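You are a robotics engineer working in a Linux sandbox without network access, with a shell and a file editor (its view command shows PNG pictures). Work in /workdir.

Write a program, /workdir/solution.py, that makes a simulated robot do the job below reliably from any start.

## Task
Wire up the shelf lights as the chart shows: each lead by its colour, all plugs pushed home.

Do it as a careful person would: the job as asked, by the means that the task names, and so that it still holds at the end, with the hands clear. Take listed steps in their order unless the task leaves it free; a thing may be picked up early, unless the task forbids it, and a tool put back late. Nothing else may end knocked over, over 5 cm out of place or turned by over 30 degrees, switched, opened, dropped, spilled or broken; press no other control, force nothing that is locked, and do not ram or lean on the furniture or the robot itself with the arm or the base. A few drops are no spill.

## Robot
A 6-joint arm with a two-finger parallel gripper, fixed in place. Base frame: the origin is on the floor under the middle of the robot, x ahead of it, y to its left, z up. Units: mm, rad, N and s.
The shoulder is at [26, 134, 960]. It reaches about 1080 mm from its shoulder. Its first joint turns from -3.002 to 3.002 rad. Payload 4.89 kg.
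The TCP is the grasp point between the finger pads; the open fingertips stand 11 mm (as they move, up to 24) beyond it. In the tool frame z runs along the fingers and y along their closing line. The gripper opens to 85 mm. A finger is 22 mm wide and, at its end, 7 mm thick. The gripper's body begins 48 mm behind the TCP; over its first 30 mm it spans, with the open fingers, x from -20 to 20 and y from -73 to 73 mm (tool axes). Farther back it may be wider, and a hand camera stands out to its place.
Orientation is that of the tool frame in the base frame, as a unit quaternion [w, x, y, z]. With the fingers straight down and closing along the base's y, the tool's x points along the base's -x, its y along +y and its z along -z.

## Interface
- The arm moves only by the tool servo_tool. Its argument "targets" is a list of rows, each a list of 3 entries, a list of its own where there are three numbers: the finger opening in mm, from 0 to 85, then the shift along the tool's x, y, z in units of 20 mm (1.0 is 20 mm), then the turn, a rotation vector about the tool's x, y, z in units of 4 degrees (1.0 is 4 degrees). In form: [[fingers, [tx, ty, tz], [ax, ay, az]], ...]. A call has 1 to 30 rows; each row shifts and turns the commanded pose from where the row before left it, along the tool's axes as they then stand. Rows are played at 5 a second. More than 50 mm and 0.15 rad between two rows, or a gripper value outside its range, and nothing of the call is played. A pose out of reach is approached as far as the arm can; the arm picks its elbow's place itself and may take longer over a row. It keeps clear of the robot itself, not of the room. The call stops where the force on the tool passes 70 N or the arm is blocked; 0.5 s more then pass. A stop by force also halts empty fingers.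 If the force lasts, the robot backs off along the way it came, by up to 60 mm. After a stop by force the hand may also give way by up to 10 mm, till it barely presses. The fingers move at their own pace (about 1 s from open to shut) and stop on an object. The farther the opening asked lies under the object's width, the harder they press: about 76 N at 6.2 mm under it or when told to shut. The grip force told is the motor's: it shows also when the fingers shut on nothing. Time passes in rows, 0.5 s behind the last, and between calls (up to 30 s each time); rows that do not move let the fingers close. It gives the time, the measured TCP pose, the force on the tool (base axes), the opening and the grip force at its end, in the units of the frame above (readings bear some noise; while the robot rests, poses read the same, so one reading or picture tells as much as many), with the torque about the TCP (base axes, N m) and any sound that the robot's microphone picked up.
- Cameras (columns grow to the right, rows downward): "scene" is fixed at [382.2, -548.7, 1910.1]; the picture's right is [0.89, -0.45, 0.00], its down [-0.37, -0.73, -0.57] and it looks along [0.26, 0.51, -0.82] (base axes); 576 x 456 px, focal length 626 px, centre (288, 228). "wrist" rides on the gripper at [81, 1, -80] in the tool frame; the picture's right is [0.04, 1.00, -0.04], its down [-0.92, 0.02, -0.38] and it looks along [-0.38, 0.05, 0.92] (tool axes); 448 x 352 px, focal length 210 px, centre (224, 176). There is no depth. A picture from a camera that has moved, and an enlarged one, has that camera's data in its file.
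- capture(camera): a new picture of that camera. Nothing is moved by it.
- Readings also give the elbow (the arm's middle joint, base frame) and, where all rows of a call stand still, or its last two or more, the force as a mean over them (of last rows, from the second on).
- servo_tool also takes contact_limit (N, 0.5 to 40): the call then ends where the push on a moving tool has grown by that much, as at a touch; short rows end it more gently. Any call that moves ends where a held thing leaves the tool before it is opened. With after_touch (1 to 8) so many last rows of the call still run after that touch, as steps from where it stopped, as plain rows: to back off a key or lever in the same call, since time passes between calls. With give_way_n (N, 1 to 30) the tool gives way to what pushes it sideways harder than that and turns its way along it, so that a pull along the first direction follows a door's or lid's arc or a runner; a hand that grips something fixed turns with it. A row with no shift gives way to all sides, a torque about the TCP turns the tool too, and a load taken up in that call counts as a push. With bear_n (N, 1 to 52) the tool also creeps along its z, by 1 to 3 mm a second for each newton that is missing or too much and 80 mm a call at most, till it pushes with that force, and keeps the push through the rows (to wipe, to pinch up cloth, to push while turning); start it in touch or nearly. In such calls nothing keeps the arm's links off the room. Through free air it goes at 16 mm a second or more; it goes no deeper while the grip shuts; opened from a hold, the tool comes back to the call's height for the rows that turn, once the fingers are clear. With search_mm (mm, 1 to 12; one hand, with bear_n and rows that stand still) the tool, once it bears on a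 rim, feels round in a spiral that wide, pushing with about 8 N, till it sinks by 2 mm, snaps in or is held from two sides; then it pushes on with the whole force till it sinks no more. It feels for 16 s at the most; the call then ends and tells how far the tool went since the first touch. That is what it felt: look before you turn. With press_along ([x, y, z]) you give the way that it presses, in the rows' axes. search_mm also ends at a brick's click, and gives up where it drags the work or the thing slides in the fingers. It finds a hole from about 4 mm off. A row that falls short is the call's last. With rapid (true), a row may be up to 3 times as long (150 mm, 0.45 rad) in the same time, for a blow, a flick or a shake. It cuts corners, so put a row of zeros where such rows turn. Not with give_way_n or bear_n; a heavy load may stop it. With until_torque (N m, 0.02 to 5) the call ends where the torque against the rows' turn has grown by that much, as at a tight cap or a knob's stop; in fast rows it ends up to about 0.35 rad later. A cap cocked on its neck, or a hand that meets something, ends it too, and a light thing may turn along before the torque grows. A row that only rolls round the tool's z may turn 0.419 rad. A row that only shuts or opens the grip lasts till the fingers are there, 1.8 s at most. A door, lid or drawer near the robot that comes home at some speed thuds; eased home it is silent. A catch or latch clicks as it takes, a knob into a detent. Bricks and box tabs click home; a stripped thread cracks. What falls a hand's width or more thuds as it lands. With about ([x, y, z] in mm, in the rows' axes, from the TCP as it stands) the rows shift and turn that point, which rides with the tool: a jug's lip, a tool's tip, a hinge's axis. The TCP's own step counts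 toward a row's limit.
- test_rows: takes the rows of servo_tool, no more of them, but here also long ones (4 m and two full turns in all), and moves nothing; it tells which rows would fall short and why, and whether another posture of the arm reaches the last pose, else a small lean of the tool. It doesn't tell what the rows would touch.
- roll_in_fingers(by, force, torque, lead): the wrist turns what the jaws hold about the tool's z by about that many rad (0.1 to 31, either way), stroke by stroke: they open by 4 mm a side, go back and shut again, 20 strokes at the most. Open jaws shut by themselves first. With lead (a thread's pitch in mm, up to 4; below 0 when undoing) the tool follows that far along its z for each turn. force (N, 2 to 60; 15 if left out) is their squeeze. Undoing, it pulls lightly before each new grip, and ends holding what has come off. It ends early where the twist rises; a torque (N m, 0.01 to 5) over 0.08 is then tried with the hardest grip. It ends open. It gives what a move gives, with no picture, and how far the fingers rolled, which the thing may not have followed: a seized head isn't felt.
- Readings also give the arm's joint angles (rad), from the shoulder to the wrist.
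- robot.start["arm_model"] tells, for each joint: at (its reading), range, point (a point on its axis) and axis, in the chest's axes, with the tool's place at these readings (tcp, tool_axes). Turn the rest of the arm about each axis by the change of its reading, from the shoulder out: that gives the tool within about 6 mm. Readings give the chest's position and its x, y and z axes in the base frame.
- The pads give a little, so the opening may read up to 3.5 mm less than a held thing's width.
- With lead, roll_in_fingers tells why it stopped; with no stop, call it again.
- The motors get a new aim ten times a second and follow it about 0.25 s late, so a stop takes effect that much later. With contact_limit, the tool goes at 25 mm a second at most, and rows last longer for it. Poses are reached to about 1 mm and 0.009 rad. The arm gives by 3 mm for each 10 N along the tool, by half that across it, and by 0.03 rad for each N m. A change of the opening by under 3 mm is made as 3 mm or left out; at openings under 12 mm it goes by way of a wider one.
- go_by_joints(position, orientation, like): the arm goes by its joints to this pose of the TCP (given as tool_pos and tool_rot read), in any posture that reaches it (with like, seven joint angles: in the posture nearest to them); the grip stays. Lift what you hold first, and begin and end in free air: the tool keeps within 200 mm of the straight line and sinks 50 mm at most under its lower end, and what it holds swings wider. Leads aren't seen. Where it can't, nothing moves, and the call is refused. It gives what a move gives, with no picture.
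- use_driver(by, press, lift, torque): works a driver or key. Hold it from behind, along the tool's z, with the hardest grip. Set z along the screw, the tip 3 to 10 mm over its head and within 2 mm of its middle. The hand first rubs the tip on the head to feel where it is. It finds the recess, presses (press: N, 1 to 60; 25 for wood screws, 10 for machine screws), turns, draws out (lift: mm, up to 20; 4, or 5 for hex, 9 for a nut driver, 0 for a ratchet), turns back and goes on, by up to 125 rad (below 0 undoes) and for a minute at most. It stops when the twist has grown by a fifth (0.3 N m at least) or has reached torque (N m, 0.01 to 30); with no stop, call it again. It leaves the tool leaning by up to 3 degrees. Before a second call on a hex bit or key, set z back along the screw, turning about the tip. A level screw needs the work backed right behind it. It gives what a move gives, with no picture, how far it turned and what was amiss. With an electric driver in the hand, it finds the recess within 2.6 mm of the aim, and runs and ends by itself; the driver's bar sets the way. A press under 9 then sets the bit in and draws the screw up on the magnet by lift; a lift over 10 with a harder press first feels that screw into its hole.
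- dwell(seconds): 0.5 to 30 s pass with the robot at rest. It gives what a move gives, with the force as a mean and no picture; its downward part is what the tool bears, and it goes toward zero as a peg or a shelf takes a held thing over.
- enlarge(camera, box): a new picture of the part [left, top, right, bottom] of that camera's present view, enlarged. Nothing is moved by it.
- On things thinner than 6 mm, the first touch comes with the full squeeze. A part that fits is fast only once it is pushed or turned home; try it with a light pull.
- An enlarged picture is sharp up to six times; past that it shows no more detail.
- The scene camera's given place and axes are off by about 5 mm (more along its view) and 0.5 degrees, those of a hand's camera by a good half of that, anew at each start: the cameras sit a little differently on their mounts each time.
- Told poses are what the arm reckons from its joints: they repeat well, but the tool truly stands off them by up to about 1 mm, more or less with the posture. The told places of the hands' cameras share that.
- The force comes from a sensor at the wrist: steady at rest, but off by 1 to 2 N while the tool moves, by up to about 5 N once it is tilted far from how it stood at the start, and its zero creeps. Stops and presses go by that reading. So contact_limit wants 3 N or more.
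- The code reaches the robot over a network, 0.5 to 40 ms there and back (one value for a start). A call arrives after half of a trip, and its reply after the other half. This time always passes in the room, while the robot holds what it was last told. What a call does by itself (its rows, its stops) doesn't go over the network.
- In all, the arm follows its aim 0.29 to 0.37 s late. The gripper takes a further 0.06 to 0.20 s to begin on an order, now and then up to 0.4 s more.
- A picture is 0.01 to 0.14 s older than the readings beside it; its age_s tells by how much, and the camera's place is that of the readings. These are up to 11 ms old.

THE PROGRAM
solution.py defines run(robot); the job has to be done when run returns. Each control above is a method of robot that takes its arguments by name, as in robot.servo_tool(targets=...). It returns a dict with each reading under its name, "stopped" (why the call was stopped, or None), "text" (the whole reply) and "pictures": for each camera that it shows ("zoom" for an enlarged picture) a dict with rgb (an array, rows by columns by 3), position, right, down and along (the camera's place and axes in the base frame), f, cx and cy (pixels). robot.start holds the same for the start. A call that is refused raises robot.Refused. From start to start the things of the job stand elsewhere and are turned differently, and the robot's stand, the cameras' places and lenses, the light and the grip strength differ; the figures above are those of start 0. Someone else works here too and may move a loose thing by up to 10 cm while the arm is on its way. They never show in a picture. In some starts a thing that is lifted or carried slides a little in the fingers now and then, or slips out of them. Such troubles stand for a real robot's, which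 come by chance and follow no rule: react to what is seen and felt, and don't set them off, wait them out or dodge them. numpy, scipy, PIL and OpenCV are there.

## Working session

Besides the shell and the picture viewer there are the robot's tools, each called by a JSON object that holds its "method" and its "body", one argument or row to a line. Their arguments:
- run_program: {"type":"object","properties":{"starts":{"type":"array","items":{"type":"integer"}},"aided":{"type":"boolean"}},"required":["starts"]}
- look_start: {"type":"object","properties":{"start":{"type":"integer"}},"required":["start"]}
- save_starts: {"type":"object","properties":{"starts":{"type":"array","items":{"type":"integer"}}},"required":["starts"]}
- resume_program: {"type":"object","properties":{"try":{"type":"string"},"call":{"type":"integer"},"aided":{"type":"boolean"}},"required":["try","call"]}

Start 0 reads:
time: 0.0
tool_pos: [491.4, 246.6, 1067.4]
tool_rot: [0.0, 0.0, 1.0, 0.0]
wrist_force: [0.0, 0.0, 0.0]
moment: [0.0, 0.0, 0.0]
grip_width: 85.3
gripper_force: 0.1
joint angles: [0.246, -0.016, 0.0, 1.778, 1.765, 1.571, 0.246]
elbow: [52.1, 4.9, 1385.1]
chest position: [-0.1, -0.1, 959.9]
chest axes: [[1.0, 0.0, 0.0], [0.0, 1.0, 0.0], [0.0, 0.0, 1.0]]
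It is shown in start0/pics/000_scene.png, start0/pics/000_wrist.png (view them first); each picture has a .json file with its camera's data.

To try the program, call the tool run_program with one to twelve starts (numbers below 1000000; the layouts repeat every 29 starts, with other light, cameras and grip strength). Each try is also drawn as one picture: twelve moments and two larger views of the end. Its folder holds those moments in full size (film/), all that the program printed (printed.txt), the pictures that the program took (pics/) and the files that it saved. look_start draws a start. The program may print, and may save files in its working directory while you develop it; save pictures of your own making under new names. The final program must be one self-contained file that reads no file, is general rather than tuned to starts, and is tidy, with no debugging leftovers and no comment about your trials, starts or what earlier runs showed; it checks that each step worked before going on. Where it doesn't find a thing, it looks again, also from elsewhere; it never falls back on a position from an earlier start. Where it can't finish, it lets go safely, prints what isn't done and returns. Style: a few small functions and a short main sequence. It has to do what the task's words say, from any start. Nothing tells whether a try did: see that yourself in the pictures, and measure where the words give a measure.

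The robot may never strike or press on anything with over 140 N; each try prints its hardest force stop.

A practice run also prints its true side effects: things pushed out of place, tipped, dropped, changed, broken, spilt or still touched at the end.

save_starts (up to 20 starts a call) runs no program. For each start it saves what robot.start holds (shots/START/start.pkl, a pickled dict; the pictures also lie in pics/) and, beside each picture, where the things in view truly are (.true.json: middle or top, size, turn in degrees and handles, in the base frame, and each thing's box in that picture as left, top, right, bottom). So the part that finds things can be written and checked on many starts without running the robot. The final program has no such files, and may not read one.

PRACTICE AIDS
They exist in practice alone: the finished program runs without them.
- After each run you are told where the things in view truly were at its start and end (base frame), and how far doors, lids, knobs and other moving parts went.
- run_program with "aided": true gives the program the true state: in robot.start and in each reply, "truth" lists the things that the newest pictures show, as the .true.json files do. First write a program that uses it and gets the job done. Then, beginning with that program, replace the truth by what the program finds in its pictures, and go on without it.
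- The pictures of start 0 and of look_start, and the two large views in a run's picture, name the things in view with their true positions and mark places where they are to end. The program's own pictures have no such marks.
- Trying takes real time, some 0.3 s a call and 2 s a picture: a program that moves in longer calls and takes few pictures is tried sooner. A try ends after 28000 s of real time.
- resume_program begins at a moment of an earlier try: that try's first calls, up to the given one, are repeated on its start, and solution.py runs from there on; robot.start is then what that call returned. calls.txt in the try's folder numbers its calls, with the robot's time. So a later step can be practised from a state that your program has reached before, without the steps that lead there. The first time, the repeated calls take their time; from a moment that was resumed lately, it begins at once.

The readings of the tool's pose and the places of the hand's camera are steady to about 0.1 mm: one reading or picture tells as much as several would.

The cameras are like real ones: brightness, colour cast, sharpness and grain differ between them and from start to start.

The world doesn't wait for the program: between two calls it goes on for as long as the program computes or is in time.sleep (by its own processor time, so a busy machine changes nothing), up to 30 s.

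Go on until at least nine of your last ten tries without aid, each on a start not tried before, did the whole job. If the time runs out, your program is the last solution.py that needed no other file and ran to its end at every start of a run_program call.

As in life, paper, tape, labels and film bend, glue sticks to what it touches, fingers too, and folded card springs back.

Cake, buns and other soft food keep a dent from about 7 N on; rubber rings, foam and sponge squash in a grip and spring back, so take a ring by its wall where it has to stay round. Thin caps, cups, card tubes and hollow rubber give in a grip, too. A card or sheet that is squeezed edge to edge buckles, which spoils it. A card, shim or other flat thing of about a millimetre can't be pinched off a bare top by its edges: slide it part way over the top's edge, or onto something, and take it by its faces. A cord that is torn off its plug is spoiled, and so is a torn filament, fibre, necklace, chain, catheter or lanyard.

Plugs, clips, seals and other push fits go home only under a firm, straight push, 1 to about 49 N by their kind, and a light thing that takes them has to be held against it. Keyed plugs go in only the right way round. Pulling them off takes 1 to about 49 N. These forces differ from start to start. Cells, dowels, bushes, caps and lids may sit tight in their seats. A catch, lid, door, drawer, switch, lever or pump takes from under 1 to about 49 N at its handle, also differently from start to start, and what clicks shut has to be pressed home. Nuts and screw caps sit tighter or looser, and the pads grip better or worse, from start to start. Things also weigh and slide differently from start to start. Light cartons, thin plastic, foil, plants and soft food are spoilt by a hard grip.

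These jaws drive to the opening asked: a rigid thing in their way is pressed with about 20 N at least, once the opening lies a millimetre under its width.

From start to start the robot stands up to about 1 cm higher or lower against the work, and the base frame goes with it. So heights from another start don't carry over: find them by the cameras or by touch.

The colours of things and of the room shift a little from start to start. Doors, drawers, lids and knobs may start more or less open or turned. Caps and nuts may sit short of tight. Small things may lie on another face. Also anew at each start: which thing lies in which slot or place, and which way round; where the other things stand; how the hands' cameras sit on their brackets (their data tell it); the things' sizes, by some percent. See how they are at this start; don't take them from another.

```bash
cd /workdir; ls -laR . | head -50; cat start0/pics/*.json; nproc; python3 -c "import cv2, scipy, numpy; print(cv2.__version__, scipy.__version__, numpy.__version__)"
```

```text
.:
total 16
drwxr-xr-x  4 agent agent 4096 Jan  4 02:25 .
drwxr-xr-x 22 root  root  4096 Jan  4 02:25 ..
drwxr-xr-x  2 agent agent 4096 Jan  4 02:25 pics
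drwxr-xr-x  3 agent agent 4096 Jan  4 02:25 start0

./pics:
total 8
drwxr-xr-x 2 agent agent 4096 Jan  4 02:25 .
drwxr-xr-x 4 agent agent 4096 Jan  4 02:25 ..

./start0:
total 12
drwxr-xr-x 3 agent agent 4096 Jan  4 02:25 .
drwxr-xr-x 4 agent agent 4096 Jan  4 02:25 ..
drwxr-xr-x 2 agent agent 4096 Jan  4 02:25 pics

./start0/pics:
total 688
drwxr-xr-x 2 agent agent   4096 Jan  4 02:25 .
drwxr-xr-x 3 agent agent   4096 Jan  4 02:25 ..
-rw-r--r-- 1 agent agent    196 Jan  1  1970 000_scene.json
-rw-r--r-- 1 agent agent 454062 Jan  1  1970 000_scene.png
-rw-r--r-- 1 agent agent    196 Jan  1  1970 000_wrist.json
-rw-r--r-- 1 agent agent 231656 Jan  1  1970 000_wrist.png
{"position": [382.2, -548.7, 1910.1], "right": [0.8914, -0.4533, 0.0], "down": [-0.371, -0.7295, -0.5747], "along": [0.2605, 0.5123, -0.8184], "f": 626.4, "cx": 288.0, "cy": 228.0, "age_s": 0.045}{"position": [409.7, 248.3, 1146.6], "right": [-0.0385, 0.9987, 0.0346], "down": [0.9229, 0.0223, 0.3844], "along": [0.3832, 0.0467, -0.9225], "f": 209.5, "cx": 224.0, "cy": 176.0, "age_s": 0.038}2
4.12.0 1.16.1 2.3.5
```

View /workdir/start0/pics/000_scene.png

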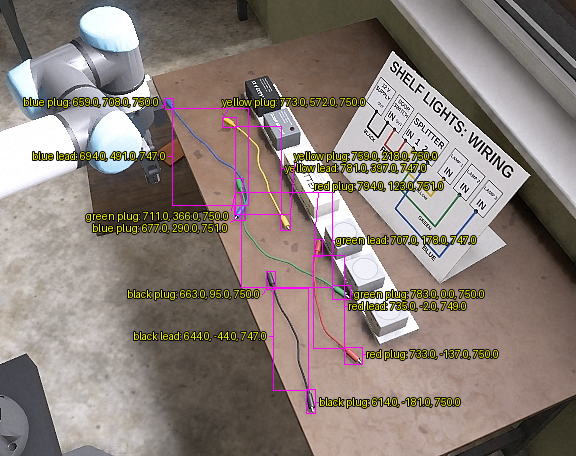

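View /workdir/start0/pics/000_wrist.png

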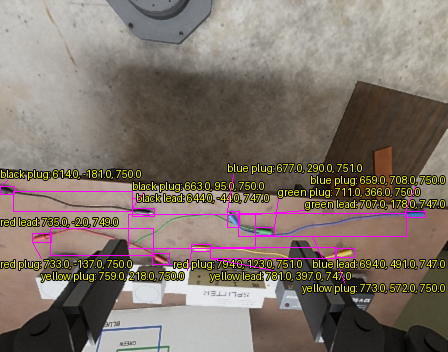

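{"method": "save_starts", "body": {
  "starts": [0,1,2,3,4,5,6,7,8,9,10,11,12,13,14,15]
}}

```text
shots/0: start.pkl, pics/000_scene.true.json, pics/000_wrist.true.json
shots/1: start.pkl, pics/000_scene.true.json, pics/000_wrist.true.json
shots/2: start.pkl, pics/000_scene.true.json, pics/000_wrist.true.json
shots/3: start.pkl, pics/000_scene.true.json, pics/000_wrist.true.json
shots/4: start.pkl, pics/000_scene.true.json, pics/000_wrist.true.json
shots/5: start.pkl, pics/000_scene.true.json, pics/000_wrist.true.json
shots/6: start.pkl, pics/000_scene.true.json, pics/000_wrist.true.json
shots/7: start.pkl, pics/000_scene.true.json, pics/000_wrist.true.json
shots/8: start.pkl, pics/000_scene.true.json, pics/000_wrist.true.json
shots/9: start.pkl, pics/000_scene.true.json, pics/000_wrist.true.json
shots/10: start.pkl, pics/000_scene.true.json, pics/000_wrist.true.json
shots/11: start.pkl, pics/000_scene.true.json, pics/000_wrist.true.json
shots/12: start.pkl, pics/000_scene.true.json, pics/000_wrist.true.json
shots/13: start.pkl, pics/000_scene.true.json, pics/000_wrist.true.json
shots/14: start.pkl, pics/000_scene.true.json, pics/000_wrist.true.json
shots/15: start.pkl, pics/000_scene.true.json, pics/000_wrist.true.json
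```

```bash
cd /workdir; ls -R shots | head -30; cat shots/0/pics/*.true.json; python3 -c "
import pickle
d=pickle.load(open('shots/0/start.pkl','rb'))
for k,v in d.items():
    if k!='pictures': print(k,v)
print({k:{a:(b if a!='rgb' else b.shape) for a,b in v.items()} for k,v in d['pictures'].items()})
"
```

```text
shots:
0
1
10
11
12
13
14
15
2
3
4
5
6
7
8
9

shots/0:
pics
start.pkl

shots/0/pics:
000_scene.json
000_scene.png
000_scene.true.json
000_wrist.json
000_wrist.png
000_wrist.true.json

{"time_s": 0.0, "things": [{"name": "black lead", "centre": [644.0, -44.0, 747.0], "corners": [[660.0, 75.0, 750.0], [619.0, -161.0, 750.0], [619.0, -161.0, 750.0], [660.0, 75.0, 750.0]], "top_z": 750.0, "box": [273, 288, 308, 390]}, {"name": "black plug", "centre": [663.0, 95.0, 750.0], "size": [12.0, 12.0, 46.0], "yaw": 166.0, "tilt": 90, "foot_top_z": [744.0, 757.0], "box": [266, 271, 275, 289]}, {"name": "black plug", "centre": [614.0, -181.0, 750.0], "size": [12.0, 12.0, 46.0], "yaw": -11.0, "tilt": 90, "foot_top_z": [744.0, 757.0], "box": [306, 389, 315, 413]}, {"name": "red lead", "centre": [735.0, -2.0, 749.0], "corners": [[781.0, 106.0, 751.0], [727.0, -117.0, 750.0], [727.0, -117.0, 750.0], [781.0, 106.0, 751.0]], "top_z": 751.0, "box": [313, 255, 344, 348]}, {"name": "red plug", "centre": [794.0, 123.0, 751.0], "size": [12.0, 12.0, 46.0], "yaw": -108.0, "tilt": 88, "foot_top_z": [744.0, 758.0], "box": [314, 239, 322, 256]}, {"name": "red plug", "centre": [733.0, -137.0, 750.0], "size": [12.0, 12.0, 46.0], "yaw": -167.0, "tilt": 90, "foot_top_z": [744.0, 757.0], "box": [344, 347, 362, 364]}, {"name": "yellow lead", "centre": [781.0, 397.0, 747.0], "corners": [[780.0, 553.0, 750.0], [780.0, 553.0, 750.0], [760.0, 239.0, 750.0], [760.0, 239.0, 750.0]], "top_z": 750.0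, "box": [235, 126, 281, 214]}, {"name": "yellow plug", "centre": [773.0, 572.0, 750.0], "size": [12.0, 12.0, 46.0], "yaw": -163.0, "tilt": 90, "foot_top_z": [744.0, 757.0], "box": [222, 117, 236, 127]}, {"name": "yellow plug", "centre": [759.0, 218.0, 750.0], "size": [12.0, 12.0, 46.0], "yaw": 133.0, "tilt": 90, "foot_top_z": [744.0, 756.0], "box": [280, 214, 290, 230]}, {"name": "green lead", "centre": [707.0, 178.0, 747.0], "corners": [[707.0, 346.0, 750.0], [707.0, 346.0, 750.0], [775.0, 19.0, 750.0], [775.0, 19.0, 750.0]], "top_z": 750.0, "box": [241, 192, 332, 287]}, {"name": "green plug", "centre": [711.0, 366.0, 750.0], "size": [12.0, 12.0, 46.0], "yaw": 163.0, "tilt": 90, "foot_top_z": [744.0, 757.0], "box": [235, 178, 243, 192]}, {"name": "green plug", "centre": [783.0, 0.0, 750.0], "size": [12.0, 12.0, 46.0], "yaw": 28.0, "tilt": 90, "foot_top_z": [744.0, 757.0], "box": [332, 285, 350, 299]}, {"name": "blue lead", "centre": [694.0, 491.0, 747.0], "corners": [[660.0, 687.0, 750.0], [660.0, 687.0, 750.0], [694.0, 303.0, 751.0], [705.0, 312.0, 751.0]], "top_z": 751.0, "box": [172, 108, 248, 205]}, {"name": "blue plug", "centre": [659.0, 708.0, 750.0], "size": [12.0, 12.0, 46.0], "yaw": 7.0, "tilt": 90, "foot_top_z": [744.0, 757.0], "box": [165, 98, 173, 109]}, {"name": "blue plug", "centre": [677.0, 290.0, 751.0], "size": [12.0, 12.0, 46.0], "yaw": 135.0, "tilt": 89, "foot_top_z": [743.0, 758.0], "box": [234, 205, 245, 220]}]}{"time_s": 0.0, "things": [{"name": "black lead", "centre": [644.0, -44.0, 747.0], "corners": [[660.0, 75.0, 750.0], [619.0, -161.0, 750.0], [619.0, -161.0, 750.0], [660.0, 75.0, 750.0]], "top_z": 750.0, "box": [13, 191, 132, 211]}, {"name": "black plug", "centre": [663.0, 95.0, 750.0], "size": [12.0, 12.0, 46.0], "yaw": 166.0, "tilt": 90, "foot_top_z":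 [744.0, 757.0], "box": [132, 208, 154, 216]}, {"name": "black plug", "centre": [614.0, -181.0, 750.0], "size": [12.0, 12.0, 46.0], "yaw": -11.0, "tilt": 90, "foot_top_z": [744.0, 757.0], "box": [0, 186, 14, 194]}, {"name": "red lead", "centre": [735.0, -2.0, 749.0], "corners": [[781.0, 106.0, 751.0], [727.0, -117.0, 750.0], [727.0, -117.0, 750.0], [781.0, 106.0, 751.0]], "top_z": 751.0, "box": [50, 228, 153, 255]}, {"name": "red plug", "centre": [794.0, 123.0, 751.0], "size": [12.0, 12.0, 46.0], "yaw": -108.0, "tilt": 88, "foot_top_z": [744.0, 758.0], "box": [152, 253, 169, 264]}, {"name": "red plug", "centre": [733.0, -137.0, 750.0], "size": [12.0, 12.0, 46.0], "yaw": -167.0, "tilt": 90, "foot_top_z": [744.0, 757.0], "box": [32, 233, 51, 242]}, {"name": "yellow lead", "centre": [781.0, 397.0, 747.0], "corners": [[780.0, 553.0, 750.0], [780.0, 553.0, 750.0], [760.0, 239.0, 750.0], [760.0, 239.0, 750.0]], "top_z": 750.0, "box": [210, 247, 336, 258]}, {"name": "yellow plug", "centre": [773.0, 572.0, 750.0], "size": [12.0, 12.0, 46.0], "yaw": -163.0, "tilt": 90, "foot_top_z": [744.0, 757.0], "box": [335, 248, 354, 257]}, {"name": "yellow plug", "centre": [759.0, 218.0, 750.0], "size": [12.0, 12.0, 46.0], "yaw": 133.0, "tilt": 90, "foot_top_z": [744.0, 756.0], "box": [191, 244, 210, 251]}, {"name": "green lead", "centre": [707.0, 178.0, 747.0], "corners": [[707.0, 346.0, 750.0], [707.0, 346.0, 750.0], [775.0, 19.0, 750.0], [775.0, 19.0, 750.0]], "top_z": 750.0, "box": [128, 214, 255, 248]}, {"name": "green plug", "centre": [711.0, 366.0, 750.0], "size": [12.0, 12.0, 46.0], "yaw": 163.0, "tilt": 90, "foot_top_z": [744.0, 757.0], "box": [255, 227, 274, 235]}, {"name": "green plug", "centre": [783.0, 0.0, 750.0], "size": [12.0, 12.0, 46.0], "yaw": 28.0, "tilt": 90, "foot_top_z":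 [744.0, 757.0]}, {"name": "blue lead", "centre": [694.0, 491.0, 747.0], "corners": [[660.0, 687.0, 750.0], [660.0, 687.0, 750.0], [694.0, 303.0, 751.0], [705.0, 312.0, 751.0]], "top_z": 751.0, "box": [238, 213, 406, 236]}, {"name": "blue plug", "centre": [659.0, 708.0, 750.0], "size": [12.0, 12.0, 46.0], "yaw": 7.0, "tilt": 90, "foot_top_z": [744.0, 757.0], "box": [405, 211, 425, 217]}, {"name": "blue plug", "centre": [677.0, 290.0, 751.0], "size": [12.0, 12.0, 46.0], "yaw": 135.0, "tilt": 89, "foot_top_z": [743.0, 758.0], "box": [227, 211, 239, 227]}]}stopped None
text time: 0.0
tool_pos: [491.4, 246.6, 1067.4]
tool_rot: [0.0, 0.0, 1.0, 0.0]
wrist_force: [0.0, 0.0, 0.0]
moment: [0.0, 0.0, 0.0]
grip_width: 85.3
gripper_force: 0.1
joint angles: [0.246, -0.016, 0.0, 1.778, 1.765, 1.571, 0.246]
elbow: [52.1, 4.9, 1385.1]
chest position: [-0.1, -0.1, 959.9]
chest axes: [[1.0, 0.0, 0.0], [0.0, 1.0, 0.0], [0.0, 0.0, 1.0]]
time 0.0
tool_pos [491.4, 246.6, 1067.4]
tool_rot [0.0, 0.0, 1.0, 0.0]
wrist_force [0.0, 0.0, 0.0]
moment [0.0, 0.0, 0.0]
grip_width 85.3
gripper_force 0.1
joint angles [0.246, -0.016, 0.0, 1.778, 1.765, 1.571, 0.246]
elbow [52.1, 4.9, 1385.1]
chest position [-0.1, -0.1, 959.9]
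chest axes [[1.0, 0.0, 0.0], [0.0, 1.0, 0.0], [0.0, 0.0, 1.0]]
arm_model {'at': [0.24627, -0.01501, 0.0, 1.77901, 1.76435, 1.5708, 0.24609], 'range': [[-2.96706, 2.96706], [-1.65806, 1.95477], [0.0, 0.0], [0.03491, 2.86234], [-1.15192, 4.76475], [-2.96706, 2.96706], [-3.05433, 3.05433]], 'point': [[60.0, 0.0, 0.0], [26.4, 133.8, 0.0], [26.4, 133.8, 0.0], [52.1, 5.2, 425.0], [425.2, 99.0, 349.6], [394.3, 222.2, 349.6], [491.3, 246.6, 249.7]], 'axis': [[0.0, 0.0, 1.0], [-0.2437, 0.9698, 0.0], [0.0, 0.0, 0.0], [-0.2437, 0.9698, 0.0], [0.2437, -0.9698, 0.0], [-0.9698, -0.2437, -0.0002], [0.0002, 0.0, -1.0]], 'slides': [False, False, False, False, False, False, False], 'tcp': [491.3, 246.6, 107.6], 'tool_axes': [[-1.0, -0.0001, -0.0002], [-0.0001, 1.0, 0.0], [0.0002, 0.0, -1.0]]}
{'scene': {'position': array([ 382.2, -548.7, 1910.1]), 'right': array([ 0.8914, -0.4533,  0.    ]), 'down': array([-0.371 , -0.7295, -0.5747]), 'along': array([ 0.2605,  0.5123, -0.8184]), 'f': 626.4, 'cx': 288.0, 'cy': 228.0, 'age_s': 0.045, 'rgb': (456, 576, 3)}, 'wrist': {'position': array([ 409.7,  248.3, 1146.6]), 'right': array([-0.0385,  0.9987,  0.0346]), 'down': array([0.9229, 0.0223, 0.3844]), 'along': array([ 0.3832,  0.0467, -0.9225]), 'f': 209.5, 'cx': 224.0, 'cy': 176.0, 'age_s': 0.038, 'rgb': (352, 448, 3)}}
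```

```bash
cd /workdir; mkdir -p v; cat > mont.py <<'E'
import sys, cv2, numpy as np
def mont(files, out, cols, scale=1.0):
    ims=[cv2.imread(f) if isinstance(f,str) else f for f in files]
    ims=[cv2.resize(i,None,fx=scale,fy=scale,interpolation=cv2.INTER_CUBIC if scale>1 else cv2.INTER_AREA) for i in ims]
    h=max(i.shape[0] for i in ims); w=max(i.shape[1] for i in ims)
    rows=(len(ims)+cols-1)//cols
    M=np.zeros((rows*h,cols*w,3),np.uint8)
    for k,i in enumerate(ims):
        M[(k//cols)*h:(k//cols)*h+i.shape[0],(k%cols)*w:(k%cols)*w+i.shape[1]]=i
    cv2.imwrite(out,M)
if __name__=='__main__':
    mont(sys.argv[4:],sys.argv[1],int(sys.argv[2]),float(sys.argv[3]))
E
python3 mont.py v/a.png 3 1 shots/{0,1,2,3,4,5,6,7,8}/pics/000_scene.png;python3 mont.py v/b.png 3 1 shots/{9,10,11,12,13,14,15}/pics/000_scene.png; python3 mont.py v/c.png 4 1 shots/{0,1,2,3,4,5,6,7,8,9,10,11}/pics/000_wrist.png
```

```text
(no output)
```

View /workdir/v/a.png

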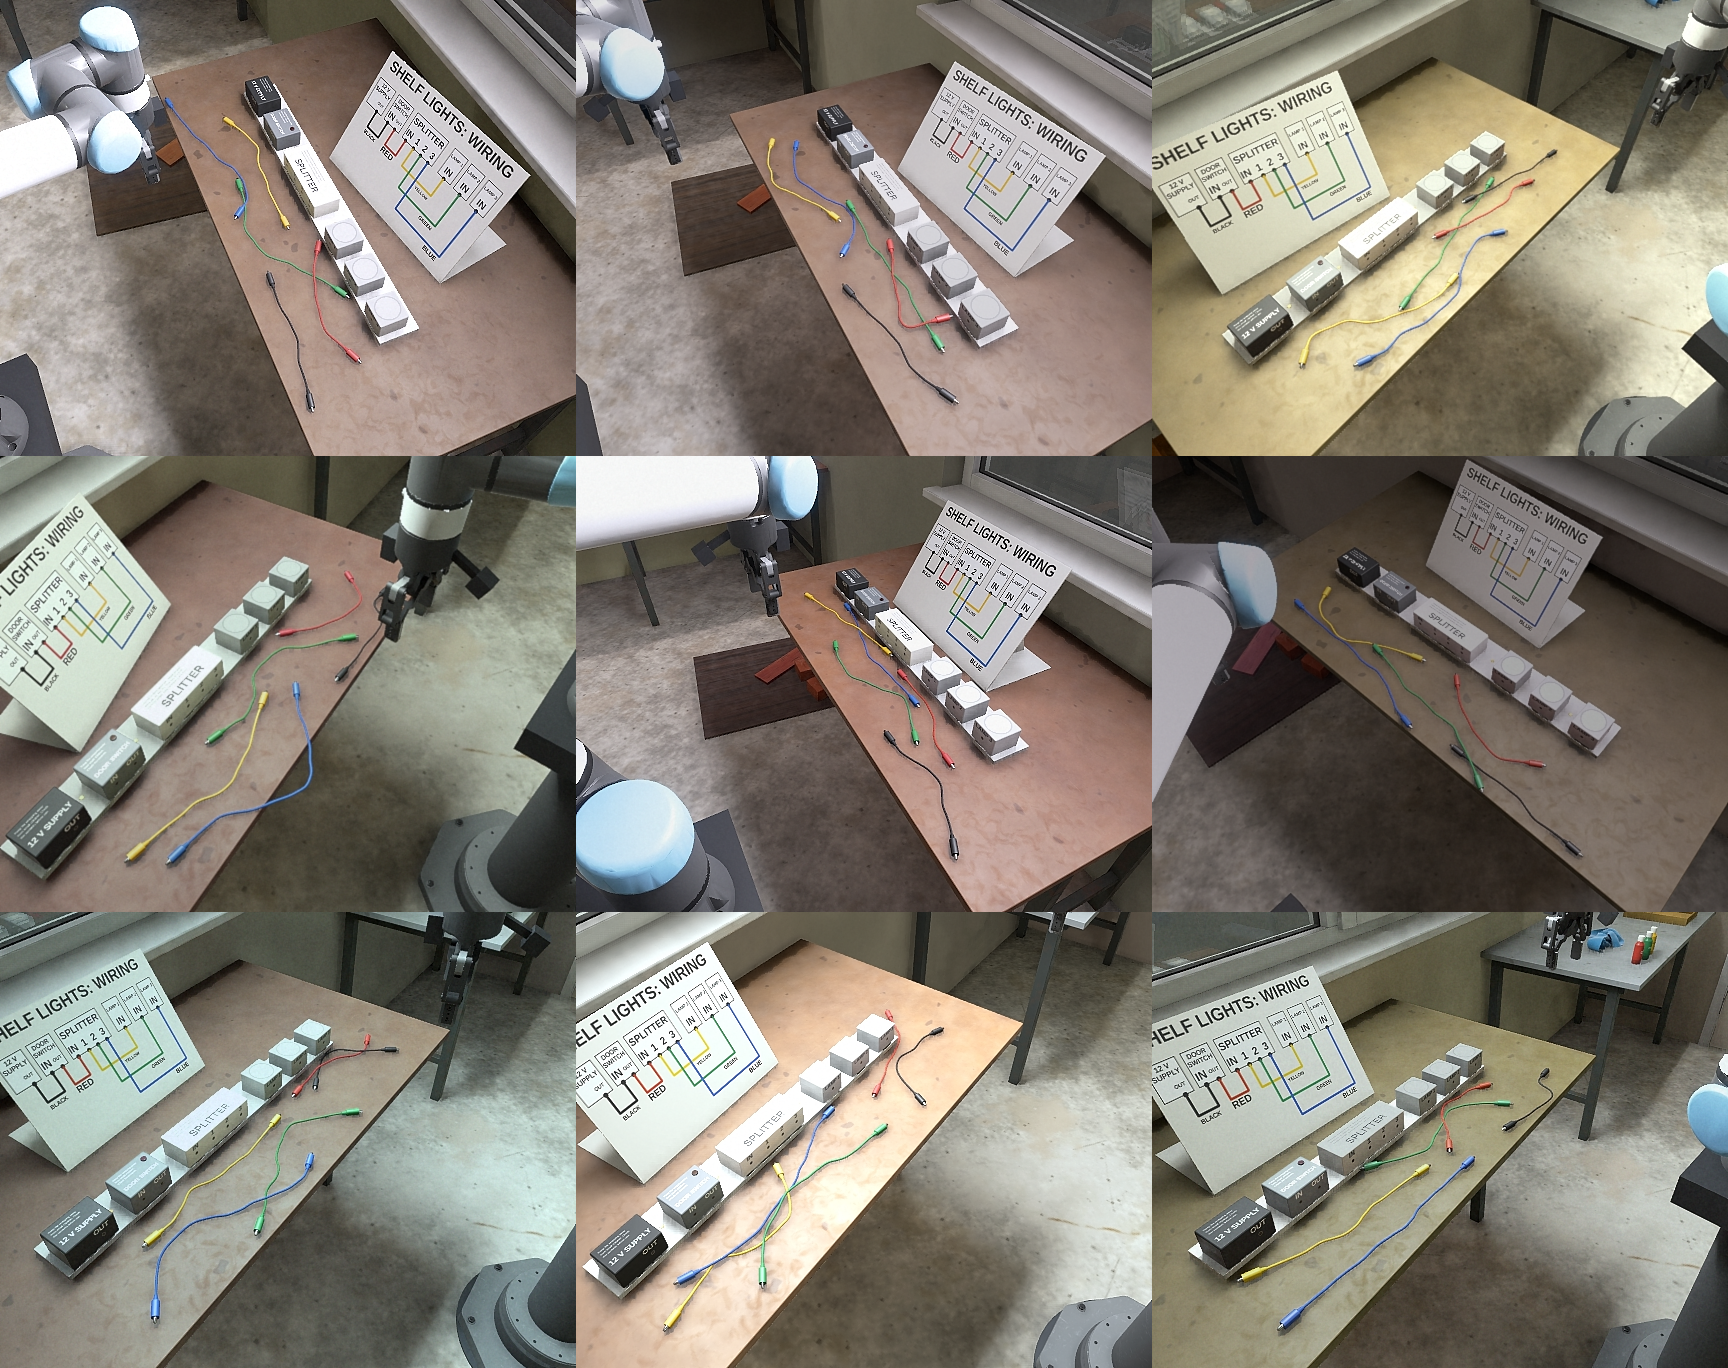

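View /workdir/v/b.png

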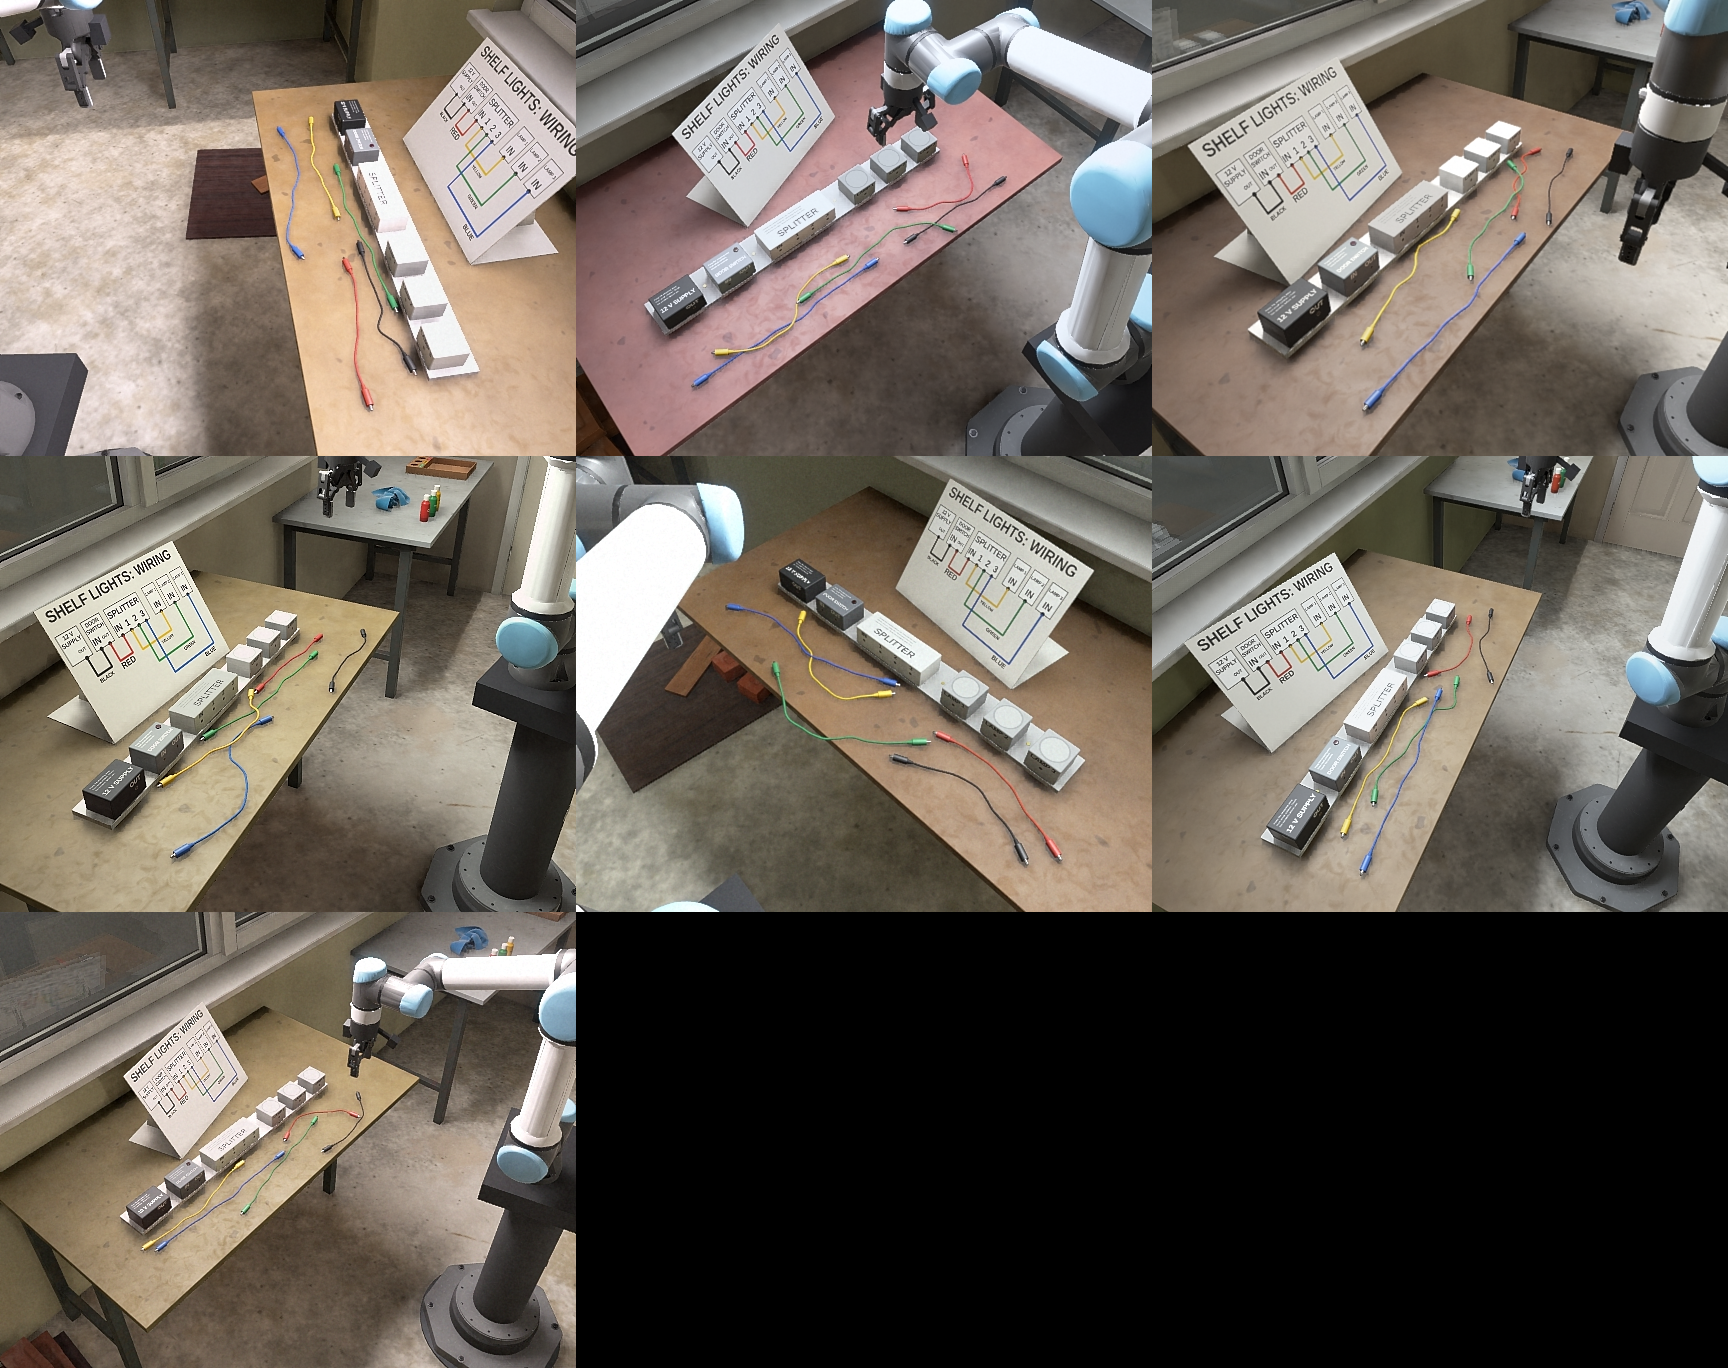

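View /workdir/v/c.png

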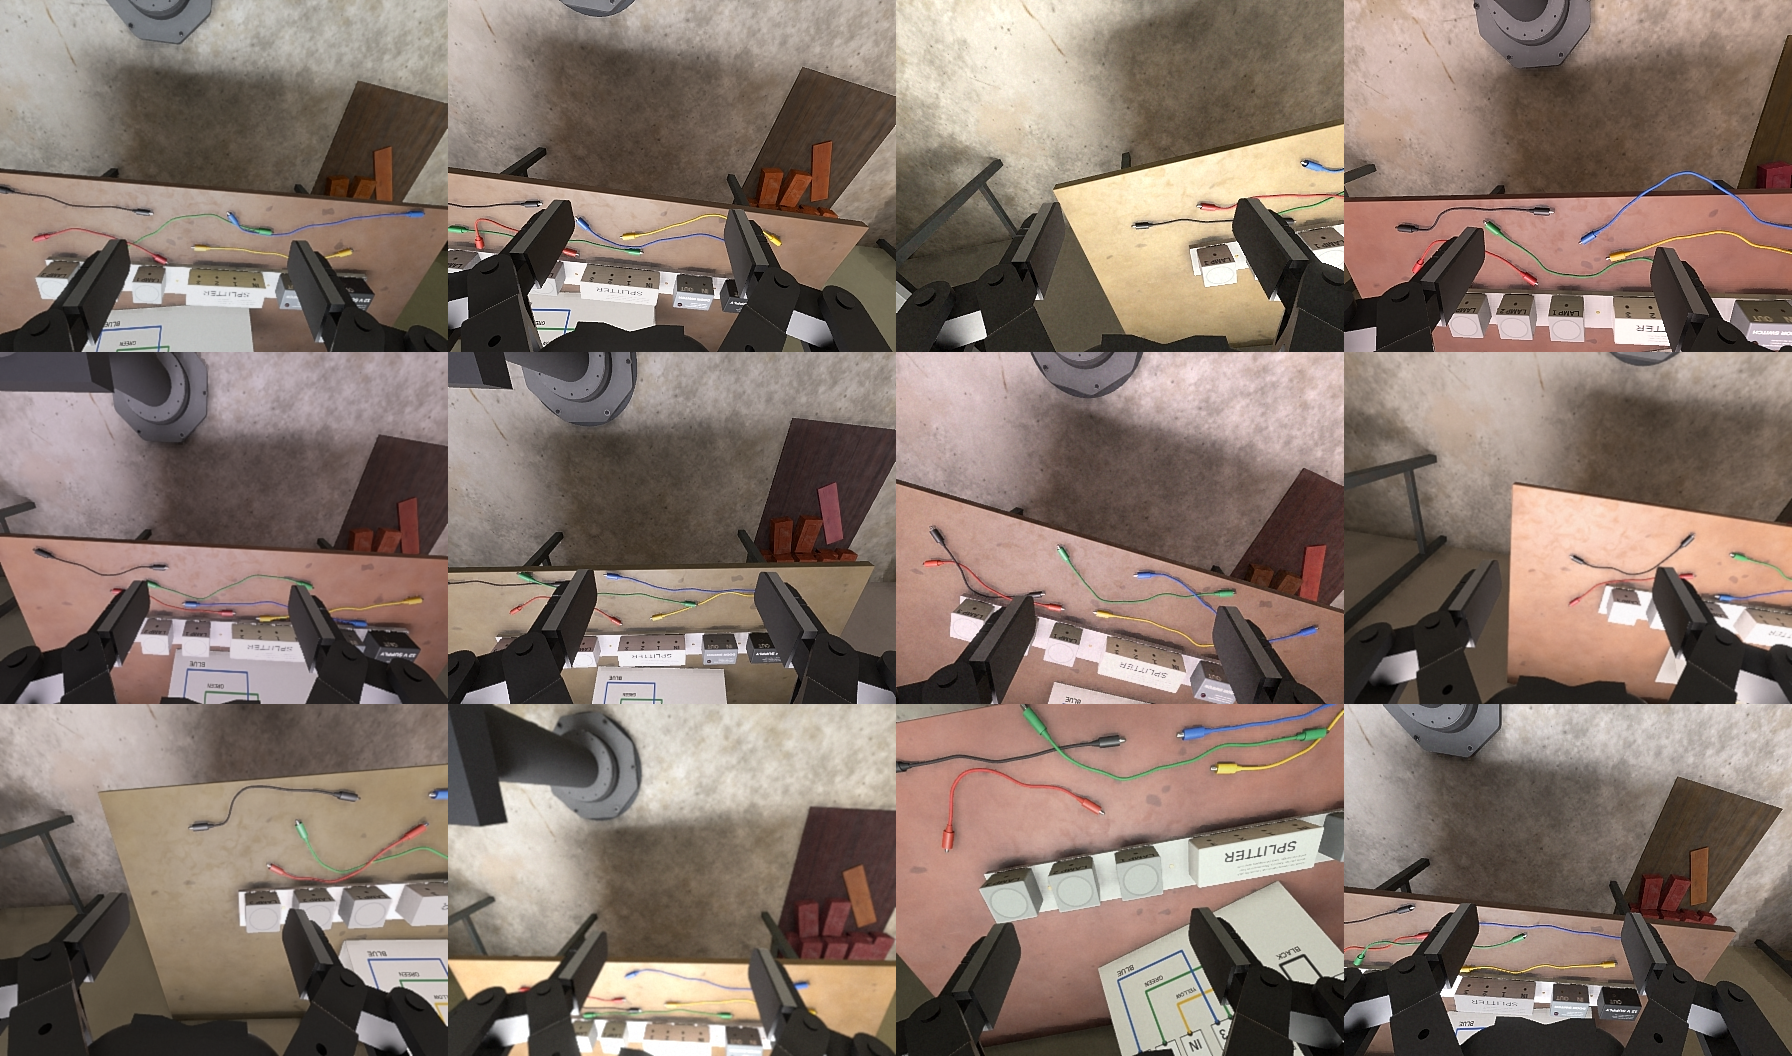

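{"method": "save_starts", "body": {
  "starts": [16,17,18,19,20,21,22,23,24,25,26,27,28]
}}

```text
shots/16: start.pkl, pics/000_scene.true.json, pics/000_wrist.true.json
shots/17: start.pkl, pics/000_scene.true.json, pics/000_wrist.true.json
shots/18: start.pkl, pics/000_scene.true.json, pics/000_wrist.true.json
shots/19: start.pkl, pics/000_scene.true.json, pics/000_wrist.true.json
shots/20: start.pkl, pics/000_scene.true.json, pics/000_wrist.true.json
shots/21: start.pkl, pics/000_scene.true.json, pics/000_wrist.true.json
shots/22: start.pkl, pics/000_scene.true.json, pics/000_wrist.true.json
shots/23: start.pkl, pics/000_scene.true.json, pics/000_wrist.true.json
shots/24: start.pkl, pics/000_scene.true.json, pics/000_wrist.true.json
shots/25: start.pkl, pics/000_scene.true.json, pics/000_wrist.true.json
shots/26: start.pkl, pics/000_scene.true.json, pics/000_wrist.true.json
shots/27: start.pkl, pics/000_scene.true.json, pics/000_wrist.true.json
shots/28: start.pkl, pics/000_scene.true.json, pics/000_wrist.true.json
```

```bash
cd /workdir; python3 mont.py v/a.png 4 0.85 shots/{16,17,18,19,20,21,22,23,24,25,26,27,28}/pics/000_scene.png; cat > st.py <<'E'
import pickle,json,numpy as np
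from scipy.spatial.transform import Rotation as R
np.set_printoptions(precision=2,suppress=True,linewidth=200)
for s in range(29):
    d=pickle.load(open(f'shots/{s}/start.pkl','rb'))
    q=d['tool_rot'];M=R.from_quat([*q[1:],q[0]]).as_matrix()
    w=d['pictures']['wrist'];c=d['pictures']['scene']
    t=json.load(open(f'shots/{s}/pics/000_scene.true.json'))['things']
    P=np.array([x['centre'] for x in t if 'plug' in x['name']])
    print(s,np.round(d['tool_pos']),np.round(q,2),'cam',np.round(M.T@(w['position']-d['tool_pos'])),M.T@w['along'],round(w['f']),w['rgb'].shape[:2],'sc',np.round(c['position']),round(c['f']),len(P),P.min(0),P.max(0),set(tuple(x['size']) for x in t if 'size' in x), set(x['name'] for x in t if 'plug' not in x['name'] and 'lead' not in x['name']), d['chest position'])
E
python3 st.py
```

```text
0 [ 491.  247. 1067.] [0. 0. 1. 0.] cam [ 82.   2. -79.] [-0.38  0.05  0.92] 210 (352, 448) sc [ 382. -549. 1910.] 626 10 [ 614. -181.  750.] [794. 708. 751.] {(12.0, 12.0, 46.0)} set() [-0.1, -0.1, 959.9]
1 [ 448.  327. 1019.] [-0.  0.  1.  0.] cam [ 80.   6. -79.] [-0.49  0.02  0.87] 214 (352, 448) sc [ 392. -430. 1526.] 472 10 [ 657. -220.  740.] [796. 594. 741.] {(13.0, 13.0, 46.0)} set() [0.1, -0.0, 960.0]
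2 [ 461.  -59. 1026.] [ 0. -0.  1. -0.] cam [ 77.  -5. -81.] [-0.5  -0.05  0.86] 230 (352, 448) sc [  83.  756. 1594.] 478 10 [486. -50. 745.] [723. 736. 746.] {(12.0, 12.0, 45.0)} set() [-0.1, 0.1, 959.9]
3 [ 361.  245. 1022.] [0. 0. 1. 0.] cam [ 78.   2. -81.] [-0.36 -0.05  0.93] 235 (352, 448) sc [ 141.  793. 1540.] 545 10 [480. -74. 748.] [651. 675. 749.] {(12.0, 12.0, 46.0)} set() [0.1, -0.1, 960.1]
4 [ 333.  330. 1059.] [0. 0. 1. 0.] cam [ 83.   5. -82.] [-0.37 -0.01  0.93] 198 (352, 448) sc [ 160. -353. 1461.] 450 10 [483. -88. 750.] [665. 794. 750.] {(13.0, 13.0, 47.0)} set() [0.2, -0.0, 959.9]
5 [ 274.  385. 1075.] [0. 0. 1. 0.] cam [ 82.  -5. -81.] [-0.45  0.03  0.89] 219 (352, 448) sc [ 202. -174. 1646.] 502 10 [ 532. -149.  744.] [681. 690. 745.] {(12.0, 12.0, 44.0)} set() [-0.1, 0.0, 960.0]
6 [ 473.  192. 1095.] [0. 0. 1. 0.] cam [ 82.  -2. -84.] [-0.36 -0.02  0.93] 244 (352, 448) sc [ 465.  889. 1474.] 520 10 [ 594. -206.  739.] [852. 607. 740.] {(13.0, 13.0, 46.0)} set() [0.0, 0.0, 960.1]
7 [ 525. -252. 1071.] [ 0.  0.  1. -0.] cam [ 77.   2. -84.] [-0.44 -0.05  0.9 ] 220 (352, 448) sc [ 388.  784. 1555.] 558 10 [ 677. -256.  738.] [864. 592. 739.] {(12.0, 12.0, 44.0)} set() [0.0, -0.1, 960.0]
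8 [ 559.  -38. 1053.] [0. 0. 1. 0.] cam [ 79.   3. -80.] [-0.48  0.03  0.88] 211 (352, 448) sc [ -16.  931. 1414.] 522 10 [444. -74. 753.] [657. 763. 754.] {(13.0, 13.0, 47.0)} set() [0.2, -0.1, 960.1]
9 [ 173.  503. 1064.] [ 0.  0.  1. -0.] cam [ 84.   2. -84.] [-0.37 -0.05  0.93] 211 (352, 448) sc [ 507. -253. 1513.] 479 10 [504.  71. 738.] [722. 859. 738.] {(13.0, 13.0, 46.0)} set() [-0.1, 0.0, 960.0]
10 [ 605.  154. 1026.] [0. 0. 1. 0.] cam [ 77.   6. -80.] [-0.47  0.06  0.88] 230 (352, 448) sc [ -78.  669. 1989.] 626 10 [ 463. -109.  750.] [631. 725. 751.] {(402.0, 184.0, 254.0), (13.0, 13.0, 46.0)} {'wiring chart'} [0.1, -0.1, 960.0]
11 [ 304.  485. 1019.] [0. 0. 1. 0.] cam [ 79.   1. -85.] [-0.48  0.07  0.87] 209 (352, 448) sc [ 266. 1019. 1428.] 511 10 [507. -86. 754.] [681. 720. 754.] {(12.0, 12.0, 46.0)} set() [0.2, 0.1, 960.0]
12 [ 558.  122. 1115.] [0. 0. 1. 0.] cam [ 75.   4. -81.] [-0.38  0.04  0.93] 226 (352, 448) sc [-229. 1316. 1578.] 626 10 [361.  26. 753.] [606. 855. 754.] {(13.0, 13.0, 46.0)} set() [0.3, -0.0, 959.9]
13 [ 266.  416. 1045.] [0. 0. 1. 0.] cam [ 80.   4. -85.] [-0.37 -0.03  0.93] 240 (352, 448) sc [ 123. -220. 1605.] 532 10 [ 469. -161.  740.] [625. 693. 740.] {(13.0, 13.0, 46.0)} set() [-0.1, -0.0, 960.0]
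14 [ 587. -184. 1074.] [0. 0. 1. 0.] cam [ 81.  -4. -84.] [-0.41  0.05  0.91] 230 (352, 448) sc [ 205.  871. 1574.] 423 10 [ 476. -102.  756.] [675. 697. 756.] {(13.0, 13.0, 47.0)} set() [0.0, -0.1, 959.9]
15 [ 558.   57. 1012.] [0. 0. 1. 0.] cam [ 86.   3. -84.] [-0.44  0.04  0.9 ] 211 (352, 448) sc [ 109. 1352. 2049.] 626 10 [ 597. -126.  736.] [873. 665. 736.] {(13.0, 13.0, 46.0)} set() [0.1, 0.1, 960.1]
16 [ 572. -249. 1032.] [0. 0. 1. 0.] cam [ 80.   1. -84.] [-0.5   0.    0.87] 243 (352, 448) sc [ 554.  908. 1957.] 626 10 [ 611. -344.  745.] [817. 557. 745.] {(13.0, 13.0, 47.0)} set() [0.2, -0.2, 959.9]
17 [  72.  461. 1080.] [ 0. -0.  1.  0.] cam [ 77.  -4. -86.] [-0.36 -0.02  0.93] 209 (352, 448) sc [ 352. -286. 1411.] 473 10 [344. 113. 745.] [539. 949. 746.] {(12.0, 12.0, 45.0)} set() [-0.1, -0.1, 960.0]
18 [ 556.   73. 1119.] [0. 0. 1. 0.] cam [ 84.  -2. -79.] [-0.48  0.03  0.87] 206 (352, 448) sc [  51.  949. 1495.] 491 10 [528. -10. 750.] [674. 836. 751.] {(13.0, 13.0, 46.0)} set() [0.1, 0.1, 960.1]
19 [ 444.  292. 1092.] [ 0. -0.  1.  0.] cam [ 82.   6. -84.] [-0.38  0.04  0.92] 217 (352, 448) sc [ 163. -269. 1536.] 516 10 [474. -68. 753.] [628. 828. 753.] {(13.0, 13.0, 46.0)} set() [-0.1, 0.1, 959.9]
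20 [ 261.  534. 1081.] [0. 0. 1. 0.] cam [ 84.   2. -83.] [-0.46 -0.07  0.88] 217 (352, 448) sc [ 384. -185. 1514.] 484 10 [400. 116. 744.] [621. 884. 744.] {(12.0, 12.0, 45.0)} set() [-0.2, -0.2, 960.0]
21 [ 426.  196. 1099.] [0. 0. 1. 0.] cam [ 83.   2. -83.] [-0.37 -0.06  0.93] 224 (352, 448) sc [ 539.  994. 1412.] 503 10 [ 554. -205.  756.] [799. 613. 757.] {(13.0, 13.0, 46.0)} set() [0.0, -0.0, 960.0]
22 [ 526.  194. 1097.] [-0. -0.  1.  0.] cam [ 79.   0. -83.] [-0.47  0.01  0.88] 212 (352, 448) sc [  35.  864. 1543.] 535 10 [ 534. -110.  751.] [720. 836. 751.] {(13.0, 13.0, 47.0)} set() [0.2, 0.1, 959.9]
23 [ 572. -117. 1043.] [0. 0. 1. 0.] cam [ 80.   3. -79.] [-0.44  0.02  0.9 ] 235 (352, 448) sc [  29.  939. 1925.] 626 10 [499. -93. 750.] [676. 754. 750.] {(13.0, 13.0, 47.0)} set() [-0.0, -0.0, 960.0]
24 [ 232.  575. 1068.] [ 0.  0.  1. -0.] cam [ 79.   5. -81.] [-0.4   0.06  0.92] 246 (352, 448) sc [ 132. -258. 1389.] 487 10 [420.  58. 750.] [584. 882. 751.] {(12.0, 12.0, 45.0)} set() [-0.2, 0.0, 959.9]
25 [ 302.  363. 1104.] [ 0. -0.  1.  0.] cam [ 81.   4. -85.] [-0.42  0.06  0.91] 208 (352, 448) sc [ 199. -279. 1419.] 479 10 [507.   0. 755.] [663. 851. 755.] {(12.0, 12.0, 46.0)} set() [-0.1, -0.0, 960.1]
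26 [ 401.  172. 1064.] [0. 0. 1. 0.] cam [ 82.   6. -84.] [-0.42 -0.06  0.91] 247 (352, 448) sc [ 389.  957. 1847.] 626 10 [ 588. -234.  751.] [831. 522. 751.] {(12.0, 12.0, 44.0)} set() [0.2, 0.0, 959.9]
27 [ 459. -177. 1072.] [ 0.  0.  1. -0.] cam [ 82.  -2. -80.] [-0.42  0.05  0.91] 213 (352, 448) sc [ 392.  748. 1604.] 509 10 [ 590. -223.  742.] [759. 614. 742.] {(12.0, 12.0, 45.0)} set() [0.0, -0.1, 960.0]
28 [ 565.  208. 1058.] [0. 0. 1. 0.] cam [ 81.   1. -84.] [-0.35  0.02  0.94] 242 (352, 448) sc [  71.  709. 1553.] 545 10 [ 523. -180.  752.] [660. 645. 752.] {(434.0, 199.0, 274.0), (13.0, 13.0, 46.0)} {'wiring chart'} [0.1, -0.1, 959.9]
```

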